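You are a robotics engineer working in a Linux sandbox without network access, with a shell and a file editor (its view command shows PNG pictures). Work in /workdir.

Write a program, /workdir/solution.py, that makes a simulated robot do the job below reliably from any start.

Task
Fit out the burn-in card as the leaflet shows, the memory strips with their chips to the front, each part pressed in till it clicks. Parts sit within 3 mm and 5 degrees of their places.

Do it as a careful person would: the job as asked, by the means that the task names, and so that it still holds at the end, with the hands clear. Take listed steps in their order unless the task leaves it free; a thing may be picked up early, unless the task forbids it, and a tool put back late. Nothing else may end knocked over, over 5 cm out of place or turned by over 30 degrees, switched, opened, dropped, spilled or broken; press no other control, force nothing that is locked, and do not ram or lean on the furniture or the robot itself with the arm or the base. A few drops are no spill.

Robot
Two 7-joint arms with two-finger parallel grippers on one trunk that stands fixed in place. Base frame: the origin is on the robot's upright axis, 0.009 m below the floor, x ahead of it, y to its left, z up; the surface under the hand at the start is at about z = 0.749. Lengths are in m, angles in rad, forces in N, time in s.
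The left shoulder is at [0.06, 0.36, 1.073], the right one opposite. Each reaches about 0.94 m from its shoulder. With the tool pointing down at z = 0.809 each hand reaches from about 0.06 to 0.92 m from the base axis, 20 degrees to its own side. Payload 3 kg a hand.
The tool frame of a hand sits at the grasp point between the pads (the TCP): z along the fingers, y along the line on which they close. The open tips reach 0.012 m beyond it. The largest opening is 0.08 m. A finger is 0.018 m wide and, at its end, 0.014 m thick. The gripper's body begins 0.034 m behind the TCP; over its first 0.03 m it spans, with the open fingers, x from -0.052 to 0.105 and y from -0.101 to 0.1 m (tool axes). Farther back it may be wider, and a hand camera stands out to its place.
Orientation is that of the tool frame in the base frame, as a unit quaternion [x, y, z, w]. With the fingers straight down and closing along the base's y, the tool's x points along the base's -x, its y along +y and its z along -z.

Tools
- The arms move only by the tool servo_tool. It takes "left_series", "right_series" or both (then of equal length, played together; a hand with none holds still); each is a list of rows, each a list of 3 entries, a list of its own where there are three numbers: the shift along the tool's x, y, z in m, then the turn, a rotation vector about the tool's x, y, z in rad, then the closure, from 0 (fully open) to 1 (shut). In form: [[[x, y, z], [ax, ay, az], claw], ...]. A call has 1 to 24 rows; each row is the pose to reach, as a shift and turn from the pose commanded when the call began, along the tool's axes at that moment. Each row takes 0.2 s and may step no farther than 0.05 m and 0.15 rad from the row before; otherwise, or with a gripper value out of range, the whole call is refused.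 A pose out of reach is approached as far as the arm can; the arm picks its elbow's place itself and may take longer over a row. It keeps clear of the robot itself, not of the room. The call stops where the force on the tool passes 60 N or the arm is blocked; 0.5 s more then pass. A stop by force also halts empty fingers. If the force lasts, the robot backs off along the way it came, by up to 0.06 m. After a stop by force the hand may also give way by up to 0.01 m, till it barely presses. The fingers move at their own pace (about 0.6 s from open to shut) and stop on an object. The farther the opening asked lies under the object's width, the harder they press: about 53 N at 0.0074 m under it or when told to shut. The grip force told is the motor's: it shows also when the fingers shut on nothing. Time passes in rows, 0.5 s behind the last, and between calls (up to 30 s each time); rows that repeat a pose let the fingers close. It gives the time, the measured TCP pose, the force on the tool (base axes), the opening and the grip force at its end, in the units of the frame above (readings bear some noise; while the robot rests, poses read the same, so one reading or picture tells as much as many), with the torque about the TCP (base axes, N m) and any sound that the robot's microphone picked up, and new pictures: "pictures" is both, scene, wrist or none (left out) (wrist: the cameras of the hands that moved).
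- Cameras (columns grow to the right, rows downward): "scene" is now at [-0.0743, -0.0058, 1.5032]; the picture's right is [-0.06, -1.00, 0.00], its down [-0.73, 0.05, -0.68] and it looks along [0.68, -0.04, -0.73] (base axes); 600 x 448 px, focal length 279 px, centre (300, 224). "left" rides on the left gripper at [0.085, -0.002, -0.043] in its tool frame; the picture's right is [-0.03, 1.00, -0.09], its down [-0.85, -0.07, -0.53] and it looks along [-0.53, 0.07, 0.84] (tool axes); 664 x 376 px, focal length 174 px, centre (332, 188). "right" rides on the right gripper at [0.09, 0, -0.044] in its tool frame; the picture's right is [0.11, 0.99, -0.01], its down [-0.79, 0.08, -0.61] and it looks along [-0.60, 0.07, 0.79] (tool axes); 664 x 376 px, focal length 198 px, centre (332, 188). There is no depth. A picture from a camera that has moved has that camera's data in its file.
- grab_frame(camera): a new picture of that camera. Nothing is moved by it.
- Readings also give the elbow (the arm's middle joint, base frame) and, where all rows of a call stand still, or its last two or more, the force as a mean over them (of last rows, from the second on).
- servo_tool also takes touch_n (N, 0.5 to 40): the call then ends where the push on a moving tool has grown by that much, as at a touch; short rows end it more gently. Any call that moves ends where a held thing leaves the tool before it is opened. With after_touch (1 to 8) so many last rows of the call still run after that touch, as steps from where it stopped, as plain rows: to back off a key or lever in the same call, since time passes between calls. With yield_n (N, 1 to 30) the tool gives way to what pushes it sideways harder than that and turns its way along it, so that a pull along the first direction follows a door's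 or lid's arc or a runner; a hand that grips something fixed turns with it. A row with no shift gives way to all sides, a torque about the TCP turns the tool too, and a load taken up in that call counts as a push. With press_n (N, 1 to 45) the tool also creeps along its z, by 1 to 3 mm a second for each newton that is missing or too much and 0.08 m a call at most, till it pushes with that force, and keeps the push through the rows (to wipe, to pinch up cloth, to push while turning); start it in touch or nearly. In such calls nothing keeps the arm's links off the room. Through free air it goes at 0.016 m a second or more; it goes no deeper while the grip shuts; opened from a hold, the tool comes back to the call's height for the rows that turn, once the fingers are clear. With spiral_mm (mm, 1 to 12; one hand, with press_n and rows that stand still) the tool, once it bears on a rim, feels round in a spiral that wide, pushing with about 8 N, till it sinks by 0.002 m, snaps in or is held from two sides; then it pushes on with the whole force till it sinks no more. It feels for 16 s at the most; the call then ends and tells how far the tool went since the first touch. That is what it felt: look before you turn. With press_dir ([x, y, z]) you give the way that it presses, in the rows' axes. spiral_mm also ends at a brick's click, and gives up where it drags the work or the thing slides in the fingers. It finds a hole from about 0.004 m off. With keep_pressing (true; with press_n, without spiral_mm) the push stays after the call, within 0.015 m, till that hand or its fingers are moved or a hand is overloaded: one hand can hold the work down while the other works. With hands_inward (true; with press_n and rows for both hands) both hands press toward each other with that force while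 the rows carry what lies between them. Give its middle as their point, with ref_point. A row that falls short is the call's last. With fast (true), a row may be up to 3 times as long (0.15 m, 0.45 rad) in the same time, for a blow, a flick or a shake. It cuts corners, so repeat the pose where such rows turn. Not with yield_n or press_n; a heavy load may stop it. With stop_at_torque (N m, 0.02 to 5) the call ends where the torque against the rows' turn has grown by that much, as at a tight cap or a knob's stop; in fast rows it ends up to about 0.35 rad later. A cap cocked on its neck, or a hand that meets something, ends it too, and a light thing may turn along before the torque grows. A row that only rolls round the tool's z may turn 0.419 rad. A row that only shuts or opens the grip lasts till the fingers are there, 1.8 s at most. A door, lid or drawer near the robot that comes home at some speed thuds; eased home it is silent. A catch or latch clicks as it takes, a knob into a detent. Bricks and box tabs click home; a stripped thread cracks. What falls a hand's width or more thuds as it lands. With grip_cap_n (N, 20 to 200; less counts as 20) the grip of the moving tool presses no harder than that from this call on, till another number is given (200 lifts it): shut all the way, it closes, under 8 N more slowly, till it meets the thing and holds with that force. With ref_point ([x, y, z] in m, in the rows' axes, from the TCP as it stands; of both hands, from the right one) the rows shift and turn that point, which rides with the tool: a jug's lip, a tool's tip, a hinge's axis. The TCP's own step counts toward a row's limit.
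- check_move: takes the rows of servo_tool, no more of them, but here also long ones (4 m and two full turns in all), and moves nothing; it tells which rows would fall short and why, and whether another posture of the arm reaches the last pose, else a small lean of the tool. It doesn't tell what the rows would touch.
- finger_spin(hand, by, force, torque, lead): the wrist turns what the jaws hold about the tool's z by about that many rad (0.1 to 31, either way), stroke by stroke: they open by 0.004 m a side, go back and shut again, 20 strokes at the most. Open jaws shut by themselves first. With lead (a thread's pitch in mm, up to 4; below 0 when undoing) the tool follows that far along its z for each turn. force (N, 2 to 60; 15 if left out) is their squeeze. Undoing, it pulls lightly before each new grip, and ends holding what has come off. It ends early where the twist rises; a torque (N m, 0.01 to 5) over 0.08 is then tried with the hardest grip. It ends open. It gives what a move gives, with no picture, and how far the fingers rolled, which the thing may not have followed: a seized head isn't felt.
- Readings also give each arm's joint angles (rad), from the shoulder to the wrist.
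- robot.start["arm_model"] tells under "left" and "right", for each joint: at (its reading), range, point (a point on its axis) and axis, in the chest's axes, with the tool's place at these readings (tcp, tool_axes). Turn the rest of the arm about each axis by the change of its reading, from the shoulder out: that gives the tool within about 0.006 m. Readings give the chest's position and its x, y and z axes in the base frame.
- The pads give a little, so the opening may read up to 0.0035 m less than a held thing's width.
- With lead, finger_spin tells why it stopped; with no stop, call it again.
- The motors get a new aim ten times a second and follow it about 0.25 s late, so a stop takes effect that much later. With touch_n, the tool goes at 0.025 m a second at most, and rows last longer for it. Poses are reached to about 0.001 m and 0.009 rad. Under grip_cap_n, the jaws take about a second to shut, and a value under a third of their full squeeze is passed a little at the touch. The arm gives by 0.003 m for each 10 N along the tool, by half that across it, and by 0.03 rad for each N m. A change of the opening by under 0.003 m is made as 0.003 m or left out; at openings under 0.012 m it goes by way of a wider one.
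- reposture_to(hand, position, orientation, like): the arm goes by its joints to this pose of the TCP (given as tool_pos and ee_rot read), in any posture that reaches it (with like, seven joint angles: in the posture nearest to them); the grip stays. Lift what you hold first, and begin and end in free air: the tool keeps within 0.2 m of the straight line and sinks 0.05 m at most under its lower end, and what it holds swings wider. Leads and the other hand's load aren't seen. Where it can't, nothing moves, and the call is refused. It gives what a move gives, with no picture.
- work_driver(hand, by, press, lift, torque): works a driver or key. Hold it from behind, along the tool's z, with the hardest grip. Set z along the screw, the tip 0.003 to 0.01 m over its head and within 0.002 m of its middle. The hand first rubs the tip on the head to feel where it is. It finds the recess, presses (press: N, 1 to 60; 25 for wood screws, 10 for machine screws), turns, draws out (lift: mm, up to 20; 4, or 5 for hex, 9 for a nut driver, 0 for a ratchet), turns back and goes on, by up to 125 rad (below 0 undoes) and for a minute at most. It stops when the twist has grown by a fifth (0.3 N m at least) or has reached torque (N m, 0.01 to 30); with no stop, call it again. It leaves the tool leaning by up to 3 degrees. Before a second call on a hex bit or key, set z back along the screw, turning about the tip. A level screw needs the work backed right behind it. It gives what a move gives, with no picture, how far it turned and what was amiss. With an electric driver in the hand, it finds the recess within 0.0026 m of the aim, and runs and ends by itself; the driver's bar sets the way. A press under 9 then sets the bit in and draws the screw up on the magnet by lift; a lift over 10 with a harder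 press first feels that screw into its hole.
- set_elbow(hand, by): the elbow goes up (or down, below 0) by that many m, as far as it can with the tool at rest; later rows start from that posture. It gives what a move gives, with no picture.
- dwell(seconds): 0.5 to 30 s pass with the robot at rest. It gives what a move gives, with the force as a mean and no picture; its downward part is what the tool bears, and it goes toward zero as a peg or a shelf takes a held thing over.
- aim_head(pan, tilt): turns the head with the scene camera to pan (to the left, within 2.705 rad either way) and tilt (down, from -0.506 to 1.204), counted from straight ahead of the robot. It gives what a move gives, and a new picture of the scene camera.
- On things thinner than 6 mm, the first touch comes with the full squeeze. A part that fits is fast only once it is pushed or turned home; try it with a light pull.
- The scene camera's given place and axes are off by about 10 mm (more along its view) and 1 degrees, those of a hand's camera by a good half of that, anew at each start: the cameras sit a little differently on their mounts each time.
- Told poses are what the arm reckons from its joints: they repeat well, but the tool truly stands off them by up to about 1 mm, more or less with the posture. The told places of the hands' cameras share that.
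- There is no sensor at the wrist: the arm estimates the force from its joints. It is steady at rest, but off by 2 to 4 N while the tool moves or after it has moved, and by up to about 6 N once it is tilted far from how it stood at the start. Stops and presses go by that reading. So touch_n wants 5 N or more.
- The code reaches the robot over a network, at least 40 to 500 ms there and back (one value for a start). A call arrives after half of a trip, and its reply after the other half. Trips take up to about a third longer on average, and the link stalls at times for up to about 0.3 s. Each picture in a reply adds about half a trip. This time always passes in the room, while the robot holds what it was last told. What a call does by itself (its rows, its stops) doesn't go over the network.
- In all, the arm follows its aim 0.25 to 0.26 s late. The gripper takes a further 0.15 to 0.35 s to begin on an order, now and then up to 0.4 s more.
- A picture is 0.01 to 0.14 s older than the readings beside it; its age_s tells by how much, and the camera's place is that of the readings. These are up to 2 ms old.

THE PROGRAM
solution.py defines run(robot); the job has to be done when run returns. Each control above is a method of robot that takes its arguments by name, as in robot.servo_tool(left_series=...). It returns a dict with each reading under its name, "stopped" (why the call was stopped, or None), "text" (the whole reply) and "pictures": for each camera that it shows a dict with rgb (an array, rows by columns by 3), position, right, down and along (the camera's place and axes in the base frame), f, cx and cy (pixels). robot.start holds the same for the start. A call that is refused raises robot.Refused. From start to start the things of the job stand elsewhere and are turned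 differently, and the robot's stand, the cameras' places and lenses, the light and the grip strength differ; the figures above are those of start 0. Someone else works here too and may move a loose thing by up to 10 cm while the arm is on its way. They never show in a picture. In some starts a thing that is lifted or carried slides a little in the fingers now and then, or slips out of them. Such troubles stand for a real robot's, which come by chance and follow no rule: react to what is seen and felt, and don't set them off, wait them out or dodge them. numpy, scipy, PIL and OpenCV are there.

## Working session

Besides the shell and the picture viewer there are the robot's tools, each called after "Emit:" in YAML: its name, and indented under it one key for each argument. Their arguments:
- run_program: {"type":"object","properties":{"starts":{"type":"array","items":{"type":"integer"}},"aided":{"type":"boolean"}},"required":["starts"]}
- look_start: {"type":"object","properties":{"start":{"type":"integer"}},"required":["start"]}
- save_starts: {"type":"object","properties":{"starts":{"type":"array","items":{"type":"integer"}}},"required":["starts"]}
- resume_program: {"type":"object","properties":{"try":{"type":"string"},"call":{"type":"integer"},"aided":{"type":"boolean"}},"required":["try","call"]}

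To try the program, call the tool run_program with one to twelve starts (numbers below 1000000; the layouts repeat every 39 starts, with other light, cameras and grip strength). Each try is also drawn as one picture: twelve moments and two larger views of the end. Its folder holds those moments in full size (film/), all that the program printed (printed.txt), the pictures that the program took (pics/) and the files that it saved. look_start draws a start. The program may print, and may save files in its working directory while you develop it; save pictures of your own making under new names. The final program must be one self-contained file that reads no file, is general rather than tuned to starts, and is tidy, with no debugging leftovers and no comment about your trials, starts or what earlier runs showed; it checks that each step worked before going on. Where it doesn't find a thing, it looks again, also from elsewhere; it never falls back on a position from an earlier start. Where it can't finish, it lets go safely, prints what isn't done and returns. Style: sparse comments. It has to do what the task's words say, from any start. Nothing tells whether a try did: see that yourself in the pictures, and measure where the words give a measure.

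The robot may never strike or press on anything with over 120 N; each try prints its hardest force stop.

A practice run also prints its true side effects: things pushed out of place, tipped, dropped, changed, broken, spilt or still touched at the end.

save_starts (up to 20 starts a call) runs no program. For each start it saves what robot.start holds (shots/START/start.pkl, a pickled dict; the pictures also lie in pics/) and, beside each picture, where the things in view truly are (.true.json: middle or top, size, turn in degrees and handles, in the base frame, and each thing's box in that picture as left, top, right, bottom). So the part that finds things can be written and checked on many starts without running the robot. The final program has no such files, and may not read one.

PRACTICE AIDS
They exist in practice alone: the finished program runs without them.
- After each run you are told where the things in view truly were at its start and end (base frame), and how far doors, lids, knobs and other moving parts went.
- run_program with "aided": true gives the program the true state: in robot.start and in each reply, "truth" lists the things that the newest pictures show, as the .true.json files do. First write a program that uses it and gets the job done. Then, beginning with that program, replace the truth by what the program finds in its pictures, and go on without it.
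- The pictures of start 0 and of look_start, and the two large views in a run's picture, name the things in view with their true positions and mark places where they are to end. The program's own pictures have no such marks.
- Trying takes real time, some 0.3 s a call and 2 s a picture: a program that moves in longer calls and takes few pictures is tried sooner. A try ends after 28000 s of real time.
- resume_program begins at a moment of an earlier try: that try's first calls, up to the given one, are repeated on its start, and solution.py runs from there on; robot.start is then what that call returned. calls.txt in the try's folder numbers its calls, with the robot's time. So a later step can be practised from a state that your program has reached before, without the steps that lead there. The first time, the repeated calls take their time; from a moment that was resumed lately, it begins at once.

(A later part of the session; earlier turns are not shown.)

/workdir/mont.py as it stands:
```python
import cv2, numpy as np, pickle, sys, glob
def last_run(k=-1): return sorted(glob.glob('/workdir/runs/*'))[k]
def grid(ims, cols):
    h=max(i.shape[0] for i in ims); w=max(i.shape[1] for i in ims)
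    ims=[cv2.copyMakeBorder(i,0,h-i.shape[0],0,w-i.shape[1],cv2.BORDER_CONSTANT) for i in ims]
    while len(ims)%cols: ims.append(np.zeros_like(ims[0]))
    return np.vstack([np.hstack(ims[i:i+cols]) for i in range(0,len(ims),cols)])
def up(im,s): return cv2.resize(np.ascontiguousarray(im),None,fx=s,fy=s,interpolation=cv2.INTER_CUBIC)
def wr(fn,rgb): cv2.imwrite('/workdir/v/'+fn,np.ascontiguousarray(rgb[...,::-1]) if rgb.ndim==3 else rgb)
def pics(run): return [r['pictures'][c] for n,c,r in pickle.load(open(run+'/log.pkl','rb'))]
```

```bash
cd /workdir && wc -l src/*.py dev/*.py && cat build.sh && cat dev/wrap.py && cat dev/lib.py
```

```text
   181 src/10_geometry.py
    76 src/20_models.py
   111 src/30_camera.py
    75 src/35_card.py
    69 src/38_room.py
   244 src/40_parts.py
   159 src/45_bench.py
   226 src/50_arm.py
   426 src/60_job.py
    75 dev/collect.py
    27 dev/dims.py
    22 dev/fitcard.py
    32 dev/fitparts.py
    84 dev/geo0.py
    14 dev/hm.py
    66 dev/lib.py
    18 dev/lp.py
    21 dev/ps.py
    18 dev/recal.py
    34 dev/st.py
    24 dev/stiff.py
     9 dev/t.py
     9 dev/t2.py
    41 dev/wrap.py
  2061 total
cd /workdir; cat src/*.py dev/wrap.py > solution.py; [ -n "$1" ] && sed -i "s/^SKIP = ()/SKIP = '$1'/" solution.py; python3 -c "import solution"


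import pickle, time, traceback, copy
np.set_printoptions(suppress=True, precision=2, linewidth=200)
SKIP = ()
KEPT, LOG, JOB = [], [], []
NAMES = {'flash': 'flash carrier', 'sink': 'heat sink', 'relay': 'orange relay', 'fuse': 'blade fuse', 'link': 'bias link', 'strip': 'memory strip'}
def log(*a):
    import re
    LOG.append(re.sub(r'(?<=\S) +', ' ', ' '.join(str(x) for x in a)).replace('[ ', '[').replace(' ]', ']'))
def keep(tag, shots, *a):
    KEPT.append((tag, [dict({k: copy.deepcopy(v) for k, v in s.__dict__.items() if k not in ('rgb', 'open', 'bare', 'camera')}, camera=dict(s.camera.__dict__), n=NUM[id(s.rgb)], open=cv2.imencode('.png', s.open)[1]) for s in shots], copy.deepcopy(a), len(LOG)))
NUM = {}
def off(job, T):
    if 'truth' not in job.robot.start: return ''
    c = apply(T, (job.shape.corners.min(0) + job.shape.corners.max(0)) / 2)
    ts = [t for t in job.robot.truth if t['name'] == NAMES[job.kind]]
    if not ts: return 'off ?'
    t = min(ts, key=lambda t: norm(np.array(t['centre']) * 1000 - c)); m = 180 if job.kind == 'strip' else 90
    return f"off {(np.array(t['centre']) * 1000 - c).round(1)} yaw {(t['yaw'] - heading(T[:3, 0]) + m) % (2 * m) - m:.0f} tilt {t['tilt']}/{np.degrees(np.arccos(np.clip(T[2, 2], -1, 1))):.0f}"
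class Spy:
    def __init__(s, r): s.r, s.truth, s.n, s.calls = r, [], 0, 0
    def __getattr__(s, k):
        f = getattr(s.r, k)
        if k in ('start', 'Refused'): return f
        def g(**kw):
            r = f(**kw); s.calls += 1
            if r.get('truth'): s.truth = r['truth']
            if k == 'grab_frame': NUM[id(r['pictures'][kw['camera']]['rgb'])] = s.n; s.n += 1
            return r
        return g
_run, _Job = run, Job
def Job(robot):
    JOB.append(_Job(robot)); return JOB[-1]
def run(robot):
    t0, spy = time.process_time(), Spy(robot)
    try: _run(spy)
    except Exception: log('CRASH', traceback.format_exc()[-900:])
    open('log.txt', 'w').write('\n'.join(LOG) + '\n')
    pickle.dump((JOB[0].bench.scale, KEPT), open('kept.pkl', 'wb'))
    print('fitted', len(JOB[0].bench.fitted), 'calls', spy.calls, 'pics', spy.n, 'cpu', round(time.process_time() - t0), [l[:60] if l[0] == 'T' else l for l in LOG if l.startswith(('TROUBLE', 'CRASH'))][:8])
import sys, glob, pickle, time, os
os.environ['OMP_NUM_THREADS'] = os.environ['OPENBLAS_NUM_THREADS'] = '1'
sys.path.insert(0, '/workdir')
from mont import grid, up, wr
for _f in sorted(glob.glob('/workdir/src/*.py')): exec(compile(open(_f).read(), _f, 'exec'))
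np.set_printoptions(suppress=True, precision=2, linewidth=200)
def load(run):
    if isinstance(run, int): run = [r for r in sorted(glob.glob(f'/workdir/runs/*_start{run}')) if os.path.exists(r + '/data.pkl')][-1]
    d = pickle.load(open(run + '/data.pkl', 'rb'))
    files = sorted((f for f in glob.glob(run + '/pics/*.png') if not os.path.basename(f).startswith('000_')), key=lambda f: int(os.path.basename(f).split('_')[0]))
    cams = {k: Camera() for k in ('left', 'right')}
    for k in cams: cams[k].error = d['err'][k]
    if os.path.exists(run + '/cal.pkl'):
        d['cal'] = pickle.load(open(run + '/cal.pkl', 'rb'))
        for k in cams: cams[k].error, cams[k].gain = d['cal'][k][2:]
        d['card'], d['scale'] = d['cal']['right'][0], (d['cal']['right'][1] + d['cal']['left'][1]) / 2
    d['table'] = d['card'][2, 3] - BOARD * d['scale']
    shots = []
    for f, l in zip(files, d['log']):
        s = Shot(dict(l['pic'], rgb=cv2.imread(f)[..., ::-1].copy()), cams[l['arm']], np.eye(4))
        h=hand_solids(l['gap']); s.cover([apply(l['hand'],q) for q in h[:1]+h[-4:]])
        s.tag, s.arm, s.truth, s.q = l['tag'], l['arm'], l.get('truth'), l.get('q')
        shots.append(s)
    d['shots'], d['cams'], d['run'] = shots, cams, run
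    front=apply(d['card'],np.array([(x,y,-BOARD) for x in range(-200,201,20) for y in range(-220,-99,20)]))
    for k in cams:
        cams[k].mat=np.median(np.vstack([sample(s.rgb,s.project(front)[None])[0][s.sees(front)] for s in shots if s.arm==k and s.tag=='cal']),0)
    return d
def overlay(shot, shape, T, s=4, pad=8, gamma=.7, colour=(255, 0, 255), more=()):
    u = shot.project(apply(T, shape.corners))
    a = np.maximum(u.min(0).astype(int) - pad, 0); b = u.max(0).astype(int) + pad
    crop = shot.rgb[a[1]:b[1], a[0]:b[0]]
    if not crop.size: return np.zeros((8, 8, 3), np.uint8)
    im = up((255 * (crop / 255.) ** gamma).astype(np.uint8), s)
    for sh, TT, col in [(shape, T, colour)] + list(more):
        if col is None: continue
        k = sh.visible_edges(apply(inv(TT), shot.eye))
        for q in (shot.project(apply(TT, sh.edge[k])) - a + .5) * s - .5: cv2.circle(im, (int(q[0] * 8), int(q[1] * 8)), 7, col, -1, cv2.LINE_AA, 3)
    return im
ALL = (0, 1, 2, 3, 6, 9, 10, 12, 14, 15, 17, 18, 50)
KIND = {'flash carrier': 'flash', 'heat sink': 'sink', 'orange relay': 'relay', 'blade fuse': 'fuse', 'bias link': 'link', 'memory strip': 'strip', 'memory strip holder': 'rack', 'plug holder': 'holder'}
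def groups(d):
    g = {}
    for s in d['shots']:
        if isinstance(s.tag, tuple): g.setdefault(s.tag[1], []).append(s)
    return sorted([(KIND[v[0].tag[0]], np.array(v[0].tag[2]) * 1000, v) for v in g.values()], key=lambda e: e[0])
def crop(s, p, half, z):
    u = s.project(np.array(p, float))
    return up(cv2.getRectSubPix(s.rgb, (2 * half, 2 * half), (round(u[0]) + .5, round(u[1]) + .5)), z)
cv2.setNumThreads(1)
def pmap(f, xs):
    from multiprocessing import Pool
    return Pool(2).map(f, xs, 1)
def kept(run, tags=None):
    if isinstance(run, int): run = [r for r in sorted(glob.glob(f'/workdir/runs/*_start{run}')) if os.path.exists(r + '/kept.pkl')][-1]
    scale, K = pickle.load(open(run + '/kept.pkl', 'rb'))
    files = sorted((f for f in glob.glob(run + '/pics/*.png') if not os.path.basename(f).startswith('000_')), key=lambda f: int(os.path.basename(f).split('_')[0]))
    out = []
    for tag, shots, a, line in K:
        if tags and tag not in tags: continue
        S = []
        for e in shots:
            s = Shot.__new__(Shot); s.__dict__.update(e); s.camera = Camera(); s.camera.__dict__.update(e['camera'])
            s.rgb = cv2.imread(files[e['n']])[..., ::-1].copy(); s.open = cv2.imdecode(e['open'], 0); S.append(s)
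        out.append((S, *a))
    return scale, out
```

```bash
cd /workdir && cat src/10_geometry.py src/20_models.py src/30_camera.py
```

```text
"""Fits out the burn-in card. Lengths are in mm, angles in degrees, poses are 4 x 4 matrices."""
import itertools
from functools import cached_property, lru_cache

import cv2
import numpy as np
from scipy import ndimage
from scipy.spatial import ConvexHull
from scipy.spatial.transform import Rotation

X, Y, Z = np.eye(3)
CORNERS = np.array(list(itertools.product((-1, 1), repeat=3)))
norm = np.linalg.norm
SIGHTS = np.array([v / norm(v) for v in itertools.product(range(-3, 4), repeat=3) if max(np.abs(v)) == 3])


class Trouble(Exception):
    """A step didn't work out."""


# ---------------------------------------------------------------- geometry

def unit(v):
    return v / (norm(v, axis=-1, keepdims=True) + 1e-12)


def turn(vector):
    return Rotation.from_rotvec(vector, degrees=True).as_matrix()


def turn_of(R):
    return Rotation.from_matrix(R).as_rotvec(degrees=True)


def frame(p=(0, 0, 0), R=np.eye(3)):
    p = np.asarray(p, float)
    T = np.zeros(np.broadcast_shapes(p.shape[:-1], R.shape[:-2]) + (4, 4))
    T[..., :3, :3], T[..., :3, 3], T[..., 3, 3] = R, p, 1
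    return T


def inv(T):
    return np.linalg.inv(T)


def apply(T, points):
    return points @ np.swapaxes(T[..., :3, :3], -1, -2) + (T[..., None, :3, 3] if T.ndim > 2 else T[:3, 3])


def shifted(T, by):
    return frame(T[..., :3, 3] + by, T[..., :3, :3])


def nudged(T, x):
    """T shifted by x[:3] and turned about its own origin by x[3:6]."""
    return frame(T[..., :3, 3] + x[..., :3], turn(x[..., 3:6]) @ T[..., :3, :3])


def difference(A, B):
    return np.concatenate([A[..., :3, 3] - B[:3, 3], turn_of(A[..., :3, :3] @ B[:3, :3].T)], -1)


def heading(v):
    return np.degrees(np.arctan2(v[..., 1], v[..., 0]))


def wrap(degrees):
    return (degrees + 180) % 360 - 180


def angle(a, b, axis):
    return np.degrees(np.arctan2((np.cross(a, b) * axis).sum(-1), (a * b).sum(-1)))


def swing(a, b):
    """The shortest turn from direction a to direction b."""
    axis = np.cross(a, b)
    return unit(axis) * np.degrees(np.arctan2(norm(axis), a @ b))


def tool(azimuth, tilt=0):
    """Tool axes with the camera toward azimuth; a tilt over 0 raises the camera."""
    return turn(Z * azimuth) @ turn(-Y * tilt) @ np.diag([1., -1, -1])


def box(x, y, low, high, width, depth, bevel=0):
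    half = np.array([width, depth, high - low]) / 2
    points = np.vstack([CORNERS * (half - bevel * (1 - e)) for e in np.eye(3)]) if bevel else CORNERS * half
    return points + [x, y, (low + high) / 2]


def rod(x, y, low, high, radius):
    a = np.arange(12) * np.pi / 6
    return np.vstack([np.c_[x + radius * np.cos(a), y + radius * np.sin(a), 0 * a + z] for z in (low, high)])


def solve(residuals, x, prior, spread, soft, rounds=3):
    """Robust least squares with x held near prior by spread; gives x and its covariance."""
    for _ in range(rounds):
        r = residuals(x)
        J = np.array([residuals(x + e * .01) - r for e in np.eye(len(x))]).T / .01
        weighted = J.T / (1 + (r / soft) ** 2)
        cov = inv(weighted @ J + np.diag(np.power(spread, -2.)))
        x = x - cov @ (weighted @ r + (x - prior) / np.square(spread))
    return x, cov


class Shape:
    """Convex solids, each as (material, corner points), with samples along their edges."""

    def __init__(self, solids, scale=1., spacing=1.5):
        self.solids = [(material, points * scale) for material, points in solids]
        self.materials, self.spacing = sorted({material for material, _ in solids}), spacing
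        self.hulls = [ConvexHull(points) for _, points in self.solids]
        self.corners = np.vstack([points for _, points in self.solids])
        planes = [np.unique(hull.equations.round(5), axis=0) for hull in self.hulls]
        self.planes = np.vstack(planes)
        self.first = np.cumsum([0] + [len(p) for p in planes])[:-1]
        rows = []
        for (material, points), hull in zip(self.solids, self.hulls):
            for face, side in itertools.product(range(0 if material in FAINT else hull.nsimplex), range(3)):
                other = hull.neighbors[face, side]
                n1, n2 = hull.equations[[face, other], :3]
                if other < face or n1 @ n2 > .999:
                    continue
                a, b = points[np.delete(hull.simplices[face], side)]
                count = int(norm(b - a) / spacing + .3)
                rows += [[*(a + (b - a) * (k + .5) / count), *unit(b - a), *n1, *n2, material in BY_HUE]
                         for k in range(count)]
        self.edge, self.along, self.n1, self.n2, by_hue = np.split(np.reshape(rows, (-1, 13)), [3, 6, 9, 12], 1)
        self.by_hue = by_hue[:, 0] > 0

    def depth(self, points):
        """How deep each point lies in each solid."""
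        return -np.maximum.reduceat(points @ self.planes[:, :3].T + self.planes[:, 3], self.first, 1)

    def hides(self, points, eye):
        a = points @ self.planes[:, :3].T + self.planes[:, 3] + .02
        b = self.planes[:, :3] @ eye + self.planes[:, 3] + .02
        t = a / (a - b + 1e-12)
        enter = np.maximum.reduceat(np.where(b < a, t, 0), self.first, 1)
        leave = np.minimum.reduceat(np.where(b >= a, t, 1), self.first, 1)
        return (np.maximum(enter, 0) < leave).any(1)

    def visible_edges(self, eye):
        sight = unit(eye - self.edge)
        a, b = (sight * self.n1).sum(1), (sight * self.n2).sum(1)
        crease = ~self.by_hue & (a > .3) & (b > .3) & ((self.n1 * self.n2).sum(1) < .5)
        k = np.flatnonzero((a * b < 0) | crease)
        return k[~self.hides(self.edge[k], eye)]

    @cached_property
    def aspects(self):
        """Samples of the faces and of the edges, and the area or length that each stands for from each of SIGHTS."""
        random, points, areas, materials = np.random.default_rng(0), [], [], []
        density = 2500 / sum(hull.area for hull in self.hulls)
        for (material, corners), hull in zip(self.solids, self.hulls):
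            for (a, b, c), plane in zip(corners[hull.simplices], hull.equations):
                area = norm(np.cross(b - a, c - a)) / 2
                count = int(area * density) + 1
                points += list(random.dirichlet([1, 1, 1], count) @ [a, b, c])
                areas += [plane[:3] * area / count] * count
                materials += [self.materials.index(material)] * count
        points, materials = np.array(points), np.array(materials)
        seen = np.maximum(SIGHTS @ np.transpose(areas), 0) * [~self.hides(points, sight * 500) for sight in SIGHTS]
        faces, face_weights = thin_out(np.c_[points, materials * 1e3], seen, 150)
        seen = np.array([np.bincount(self.visible_edges(sight * 500), minlength=len(self.edge)) for sight in SIGHTS])
        edges, edge_weights = thin_out(np.c_[self.edge, abs(self.along) * 1e3], seen * self.spacing, 110)
        return points[faces], materials[faces], face_weights, self.edge[edges], self.along[edges], edge_weights


def thin_out(points, weights, count):
    """Evenly spread picks among the points, each with the weights of the points nearest to it."""
    used = weights.astype(bool).mean(0) > .03
    picks, distance, owner = [], np.where(used, np.inf, 0), np.zeros(len(points), int)
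    while len(picks) < count and distance.any():
        picks.append(distance.argmax())
        away = norm(points - points[picks[-1]], axis=1)
        owner[away < distance] = len(picks) - 1
        distance = np.minimum(distance, away)
    return picks, ((weights * used) @ np.eye(len(picks))[owner]).astype(np.float32)


# ---------------------------------------------------------------- the things, at their nominal size

COLOURS = {'mat': (110, 138, 165), 'base': (130, 130, 135), 'board': (45, 100, 62), 'slot': (40, 40, 40), 'hole': (85, 85, 85),
           'white': (200, 200, 200), 'jack': (175, 60, 50), 'orange': (220, 120, 48), 'brown': (175, 100, 52),
           'yellow': (225, 190, 48), 'red': (208, 52, 56), 'brass': (210, 170, 65), 'navy': (30, 55, 120),
           'dark': (52, 52, 54), 'green': (30, 105, 56), 'steel': (150, 150, 150), 'alloy': (135, 150, 165),
           'grey': (145, 148, 158)}
METALS = {'steel', 'alloy', 'brass'}
FAINT = {'base', 'board', 'hole'}
BY_HUE = {'slot', 'brown', 'orange', 'yellow', 'red', 'brass', 'green'}

# A part's z points away from its socket; its origin is the middle of its body.
MODELS = {
    'strip': [('green', box(0, 0, -15.6, 15.6, 133.3, 1.3)), ('white', box(30, .65, -5, 9, 40, .2))]
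             + [('dark', box(x, -1.2, -4.5, 8.5, 11, 1.1)) for x in np.arange(-3.5, 4) * 15.3],
    'relay': [('orange', box(0, 0, -11.4, 11.4, 22.8, 16.2, 1.3)), ('dark', box(0, 0, -17.4, -11, 18, 12))],
    'fuse': [('yellow', box(0, 0, -6, 3.6, 17.7, 3.9, .4)), ('yellow', box(0, 0, 3.6, 6.1, 18.6, 5.1, .4))]
            + [('steel', box(x, 0, -12.6, -5.5, 5.3, .7)) for x in (-4.65, 4.65)],
    'flash': [('brown', box(0, 0, -6.9, 6.8, 31, 26.9, 1.4)), ('navy', box(0, 0, -8.8, -6.9, 34, 27.8)),
              ('dark', box(0, 0, -15, -8.8, 26, 18)), ('dark', box(0, 0, 6, 7.05, 19.1, 14.1))]
             + [('steel', box(x, 0, 6, 7.4, 3.7, 18)) for x in (-11.25, 11.25)],
    'sink': [('alloy', box(0, 0, -11, -7, 28, 28))] + [('alloy', box(0, 4.35 * k, -7, 11, 28, 2)) for k in range(-3, 4)],
    'link': [('red', box(0, 0, -8.9, 8.9, 28.9, 9, 2.1))] + [('brass', rod(x, 0, -18.4, -8.4, 1.75)) for x in (-9.5, 9.5)],
    'holder': [('grey', box(0, 0, 0, 5, 198.3, 105.1)), ('grey', box(-79.4, 26.6, 5, 10, 19.4, 25.4))]
              + [('grey', box(x, 26.6, 5, 10, 25.3, 33.4)) for x in (20.6, 75.4)]
              + [('grey', box(x, -31, 5, 15, 10, 29.7)) for x in (-75, -25)]
              + [('grey', box(x, -31, 5, 12, 7.4, 21.5)) for x in (30, 75)],
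}

# The leaflet's steps: part, and the middle of each socket's mouth in the card's frame (z from its board).
STEPS = [('strip', [(-22, y, 8.1) for y in (70, 45, 20, -5)]),
         ('relay', [(83, 60, 7.3)]),
         ('fuse', [(83, 22, 7.8), (83, -5, 7.8)]),
         ('flash', [(-76, -52, 7.3), (-26, -52, 7.3)]),
         ('sink', [(24, -52, 5.9)]),
         ('link', [(77, -36, 9.5), (77, -64, 9.5)])]
BOARD = 13.8
# How far each part goes into its socket, and the size of the body by which it is held.
PLUNGE = {'strip': 6, 'relay': 6, 'fuse': 6.2, 'flash': 6.2, 'sink': 3.9, 'link': 9.5}
BODY = {'strip': (133.3, 2.4, 31.2), 'relay': (22.8, 16.2, 22.8), 'fuse': (18.2, 4.4, 12.1),
        'flash': (31, 26.9, 13.7), 'sink': (28, 28, 22), 'link': (28.9, 9, 17.8)}


def card_solids():
    solids = [('base', box(0, 0, -BOARD, -1.6, 208, 169)), ('board', box(0, 0, -1.6, 0, 206, 166))]
    sockets = {'strip': ('slot', 139.8, 8.3, None), 'relay': ('white', 25, 19, (19, 13)),
               'fuse': ('white', 21.4, 8.2, None), 'flash': ('white', 33, 25, (27, 19)), 'sink': ('slot', 34.6, 34.6, None)}
    latch = box(0, 0, 0, 21.8, 4.3, 7.3)
    for kind, mouths in STEPS:
        for x, y, z in mouths:
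            if kind == 'link':
                solids += [('jack', rod(x + side * 9.5, y, 0, z, 6.1)) for side in (-1, 1)]
                continue
            material, width, depth, hole = sockets[kind]
            solids.append((material, box(x, y, 0, z, width, depth)))
            if hole:
                solids.append(('hole', box(x, y, z, z + .01, *hole)))
            if kind == 'strip':
                solids += [('white', apply(frame([x + side * 70, y, -1.6], turn(Y * side * 10.6)), latch))
                           for side in (-1, 1)]
    return solids


def hand_solids(gap):
    """The hand in its tool frame; the last four solids are the fingers."""
    solids = [np.vstack([box(0, 0, -35, -34, 36, 196), box(0, 0, -100, -50, 62, 204)]),
              box(-38, 0, -100, -45.5, 28, 34), rod(0, 0, -220, -100, 56),
              apply(frame([87, 0, -43], turn(-Y * 34)), box(0, 0, -28, 0, 27, 32)),
              np.vstack([box(30, 0, -95, -78, 1, 24), box(85, 0, -72, -58, 1, 24)])]
    for side in (-1, 1):
        root = box(0, side * (gap / 2 + 8.5), -10, -9, 18, 12)
        solids += [box(0, side * (gap / 2 + 7), -9.5, 12, 18, 14),
                   np.vstack([root, box(0, side * (gap / 2 + 20), -36, -30, 21, 14)])]
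    return solids


# ---------------------------------------------------------------- pictures

class Camera:
    """What is learnt about a camera: the error of its told pose, its colour balance and the mat's look."""

    def __init__(self):
        self.error = np.zeros(6)
        self.gain = np.ones(3, np.float32)
        self.mat = np.array(COLOURS['mat'])


class Shot:
    def __init__(self, picture, camera, base):
        self.rgb, self.f, self.camera = picture['rgb'], picture['f'], camera
        self.open = np.ones(self.rgb.shape[:2], np.uint8)
        self.centre = np.array([picture['cx'], picture['cy']]) - .5
        axes = np.array([picture['right'], picture['down'], picture['along']]).T
        self.told = base @ frame(np.array(picture['position']) * 1000, turn(turn_of(axes)))
        self.correct(camera.error)

    def correct(self, error):
        self.pose = self.told @ frame(error[:3], turn(error[3:]))
        self.eye = self.pose[:3, 3]
        lens = np.array([[self.f, 0, self.centre[0]], [0, self.f, self.centre[1]], [0, 0, 1]])
        self.matrix = lens @ inv(self.pose)[:3]

    def project(self, points):
        q = points @ self.matrix[:, :3].T + self.matrix[:, 3]
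        return q[..., :2] / np.maximum(q[..., 2:], 1)

    def sees(self, points):
        ahead = (points - self.eye) @ self.pose[:3, 2] > 20
        return ahead & (sample(self.open, self.project(points)[None], cv2.INTER_NEAREST)[0] > 0)

    def paint(self, image, points, value):
        if ((points - self.eye) @ self.pose[:3, 2]).max() > 20:
            outline = cv2.convexHull(np.clip(self.project(points) * 16, -3e5, 3e5).astype(np.int32))
            cv2.fillConvexPoly(image, outline, value, shift=4)

    def flatten(self, image, T, cell, half):
        """The image as it would lie on T's xy plane, half cells to each side of its origin."""
        H = self.matrix @ T @ np.array([[cell, 0, -cell * half[0]], [0, cell, -cell * half[1]], [0, 0, 0], [0, 0, 1]])
        size = 2 * int(half[0]) + 1, 2 * int(half[1]) + 1
        flat = cv2.warpPerspective(image, H, size, flags=cv2.INTER_LINEAR | cv2.WARP_INVERSE_MAP)
        flat[np.add.outer(np.arange(size[1]) * H[2, 1], np.arange(size[0]) * H[2, 0]) + H[2, 2] < 20] = 0
        return flat

    def cover(self, solids):
        """Takes the solids out of the open part of the view."""
        mask = np.ones_like(self.open)
        for points in solids:
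            self.paint(mask, points, 0)
        self.open &= cv2.erode(mask, np.ones((5, 5), np.uint8), borderValue=0)

    @cached_property
    def bare(self):
        """1 where the bare mat shows."""
        r, g, b = cv2.split(np.log((cv2.blur(self.rgb, (3, 3)) + 5.) / (self.camera.mat + 5)))
        mask = (abs(r - g) < .07) & (abs(g - b) < .05) & (g > -.5) & (g < .25)
        return cv2.morphologyEx(mask * self.open, cv2.MORPH_OPEN, None)

    @lru_cache(40)
    def smooth(self):
        return cv2.GaussianBlur(np.sqrt(self.rgb * self.camera.gain + 8) * 16, (0, 0), .6)


def sample(image, uv, how=cv2.INTER_LINEAR):
    return cv2.remap(image, np.asarray(uv, np.float32), None, how)


def match_edges(shot, shape, T, reach):
    """Edge samples of the shape with the nearest image edge to each, and how many were looked for."""
    k = shape.visible_edges(apply(inv(T), shot.eye))
    if len(k):
        k = k[shot.sees(apply(T, shape.edge[k]))]
    if not len(k):
        return np.zeros((0, 3)), np.zeros((0, 2)), np.zeros((0, 2)), 0
    uv = shot.project(apply(T, shape.edge[k]))
    along = unit(shot.project(apply(T, shape.edge[k] + shape.along[k] * .1)) - uv)
    across = along[:, ::-1] * [1, -1]
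    steps = np.arange(-reach - .5, reach + .51, .125)
    line, image = uv[:, None] + across[:, None] * steps[:, None], shot.smooth()
    profile = sum(sample(image, line + along[:, None] * side, cv2.INTER_CUBIC) for side in (-.7, 0, .7)) / 3
    hue = shape.by_hue[k]
    profile[hue] = 1.5 * (profile[hue] - profile[hue].mean(2, keepdims=True))
    slope, steps = norm(profile[:, 8:] - profile[:, :-8], axis=2), steps[5:-5]
    peaks = slope[:, 1:-1] * ((slope[:, 1:-1] >= slope[:, 2:]) & (slope[:, 1:-1] > slope[:, :-2]))
    best = (peaks * np.exp(-.5 * (steps / reach) ** 2)).argmax(1)
    found = peaks[np.arange(len(k)), best] > 6
    return shape.edge[k][found], (uv + across * steps[best, None])[found], across[found], len(k)


def misses(shots, matches, T, scale=1.):
    return np.concatenate([((shot.project(apply(T, points * scale)) - uv) * across).sum(1)
                           for shot, (points, uv, across, _) in zip(shots, matches)])


def agreement(errors, matches):
    return (abs(errors) < .6).sum() / max(sum(match[3] for match in matches), 10)


def fit_edges(shots, shape, start, spread, axes=np.eye(3), reaches=(2, 1.5, 1.2, 1.2)):
    """Refines a pose within spread (along axes); also gives the share of the edges that agree."""
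    basis, x, T = np.kron(np.eye(2), axes), np.zeros(6), start
    for reach in reaches:
        matches = [match_edges(shot, shape, T, reach) for shot in shots]
        x, _ = solve(lambda v: misses(shots, matches, nudged(start, basis @ v)), x, 0, spread, reach / 4, 2)
        T = nudged(start, basis @ x)
    return T, agreement(misses(shots, matches, T), matches)
```

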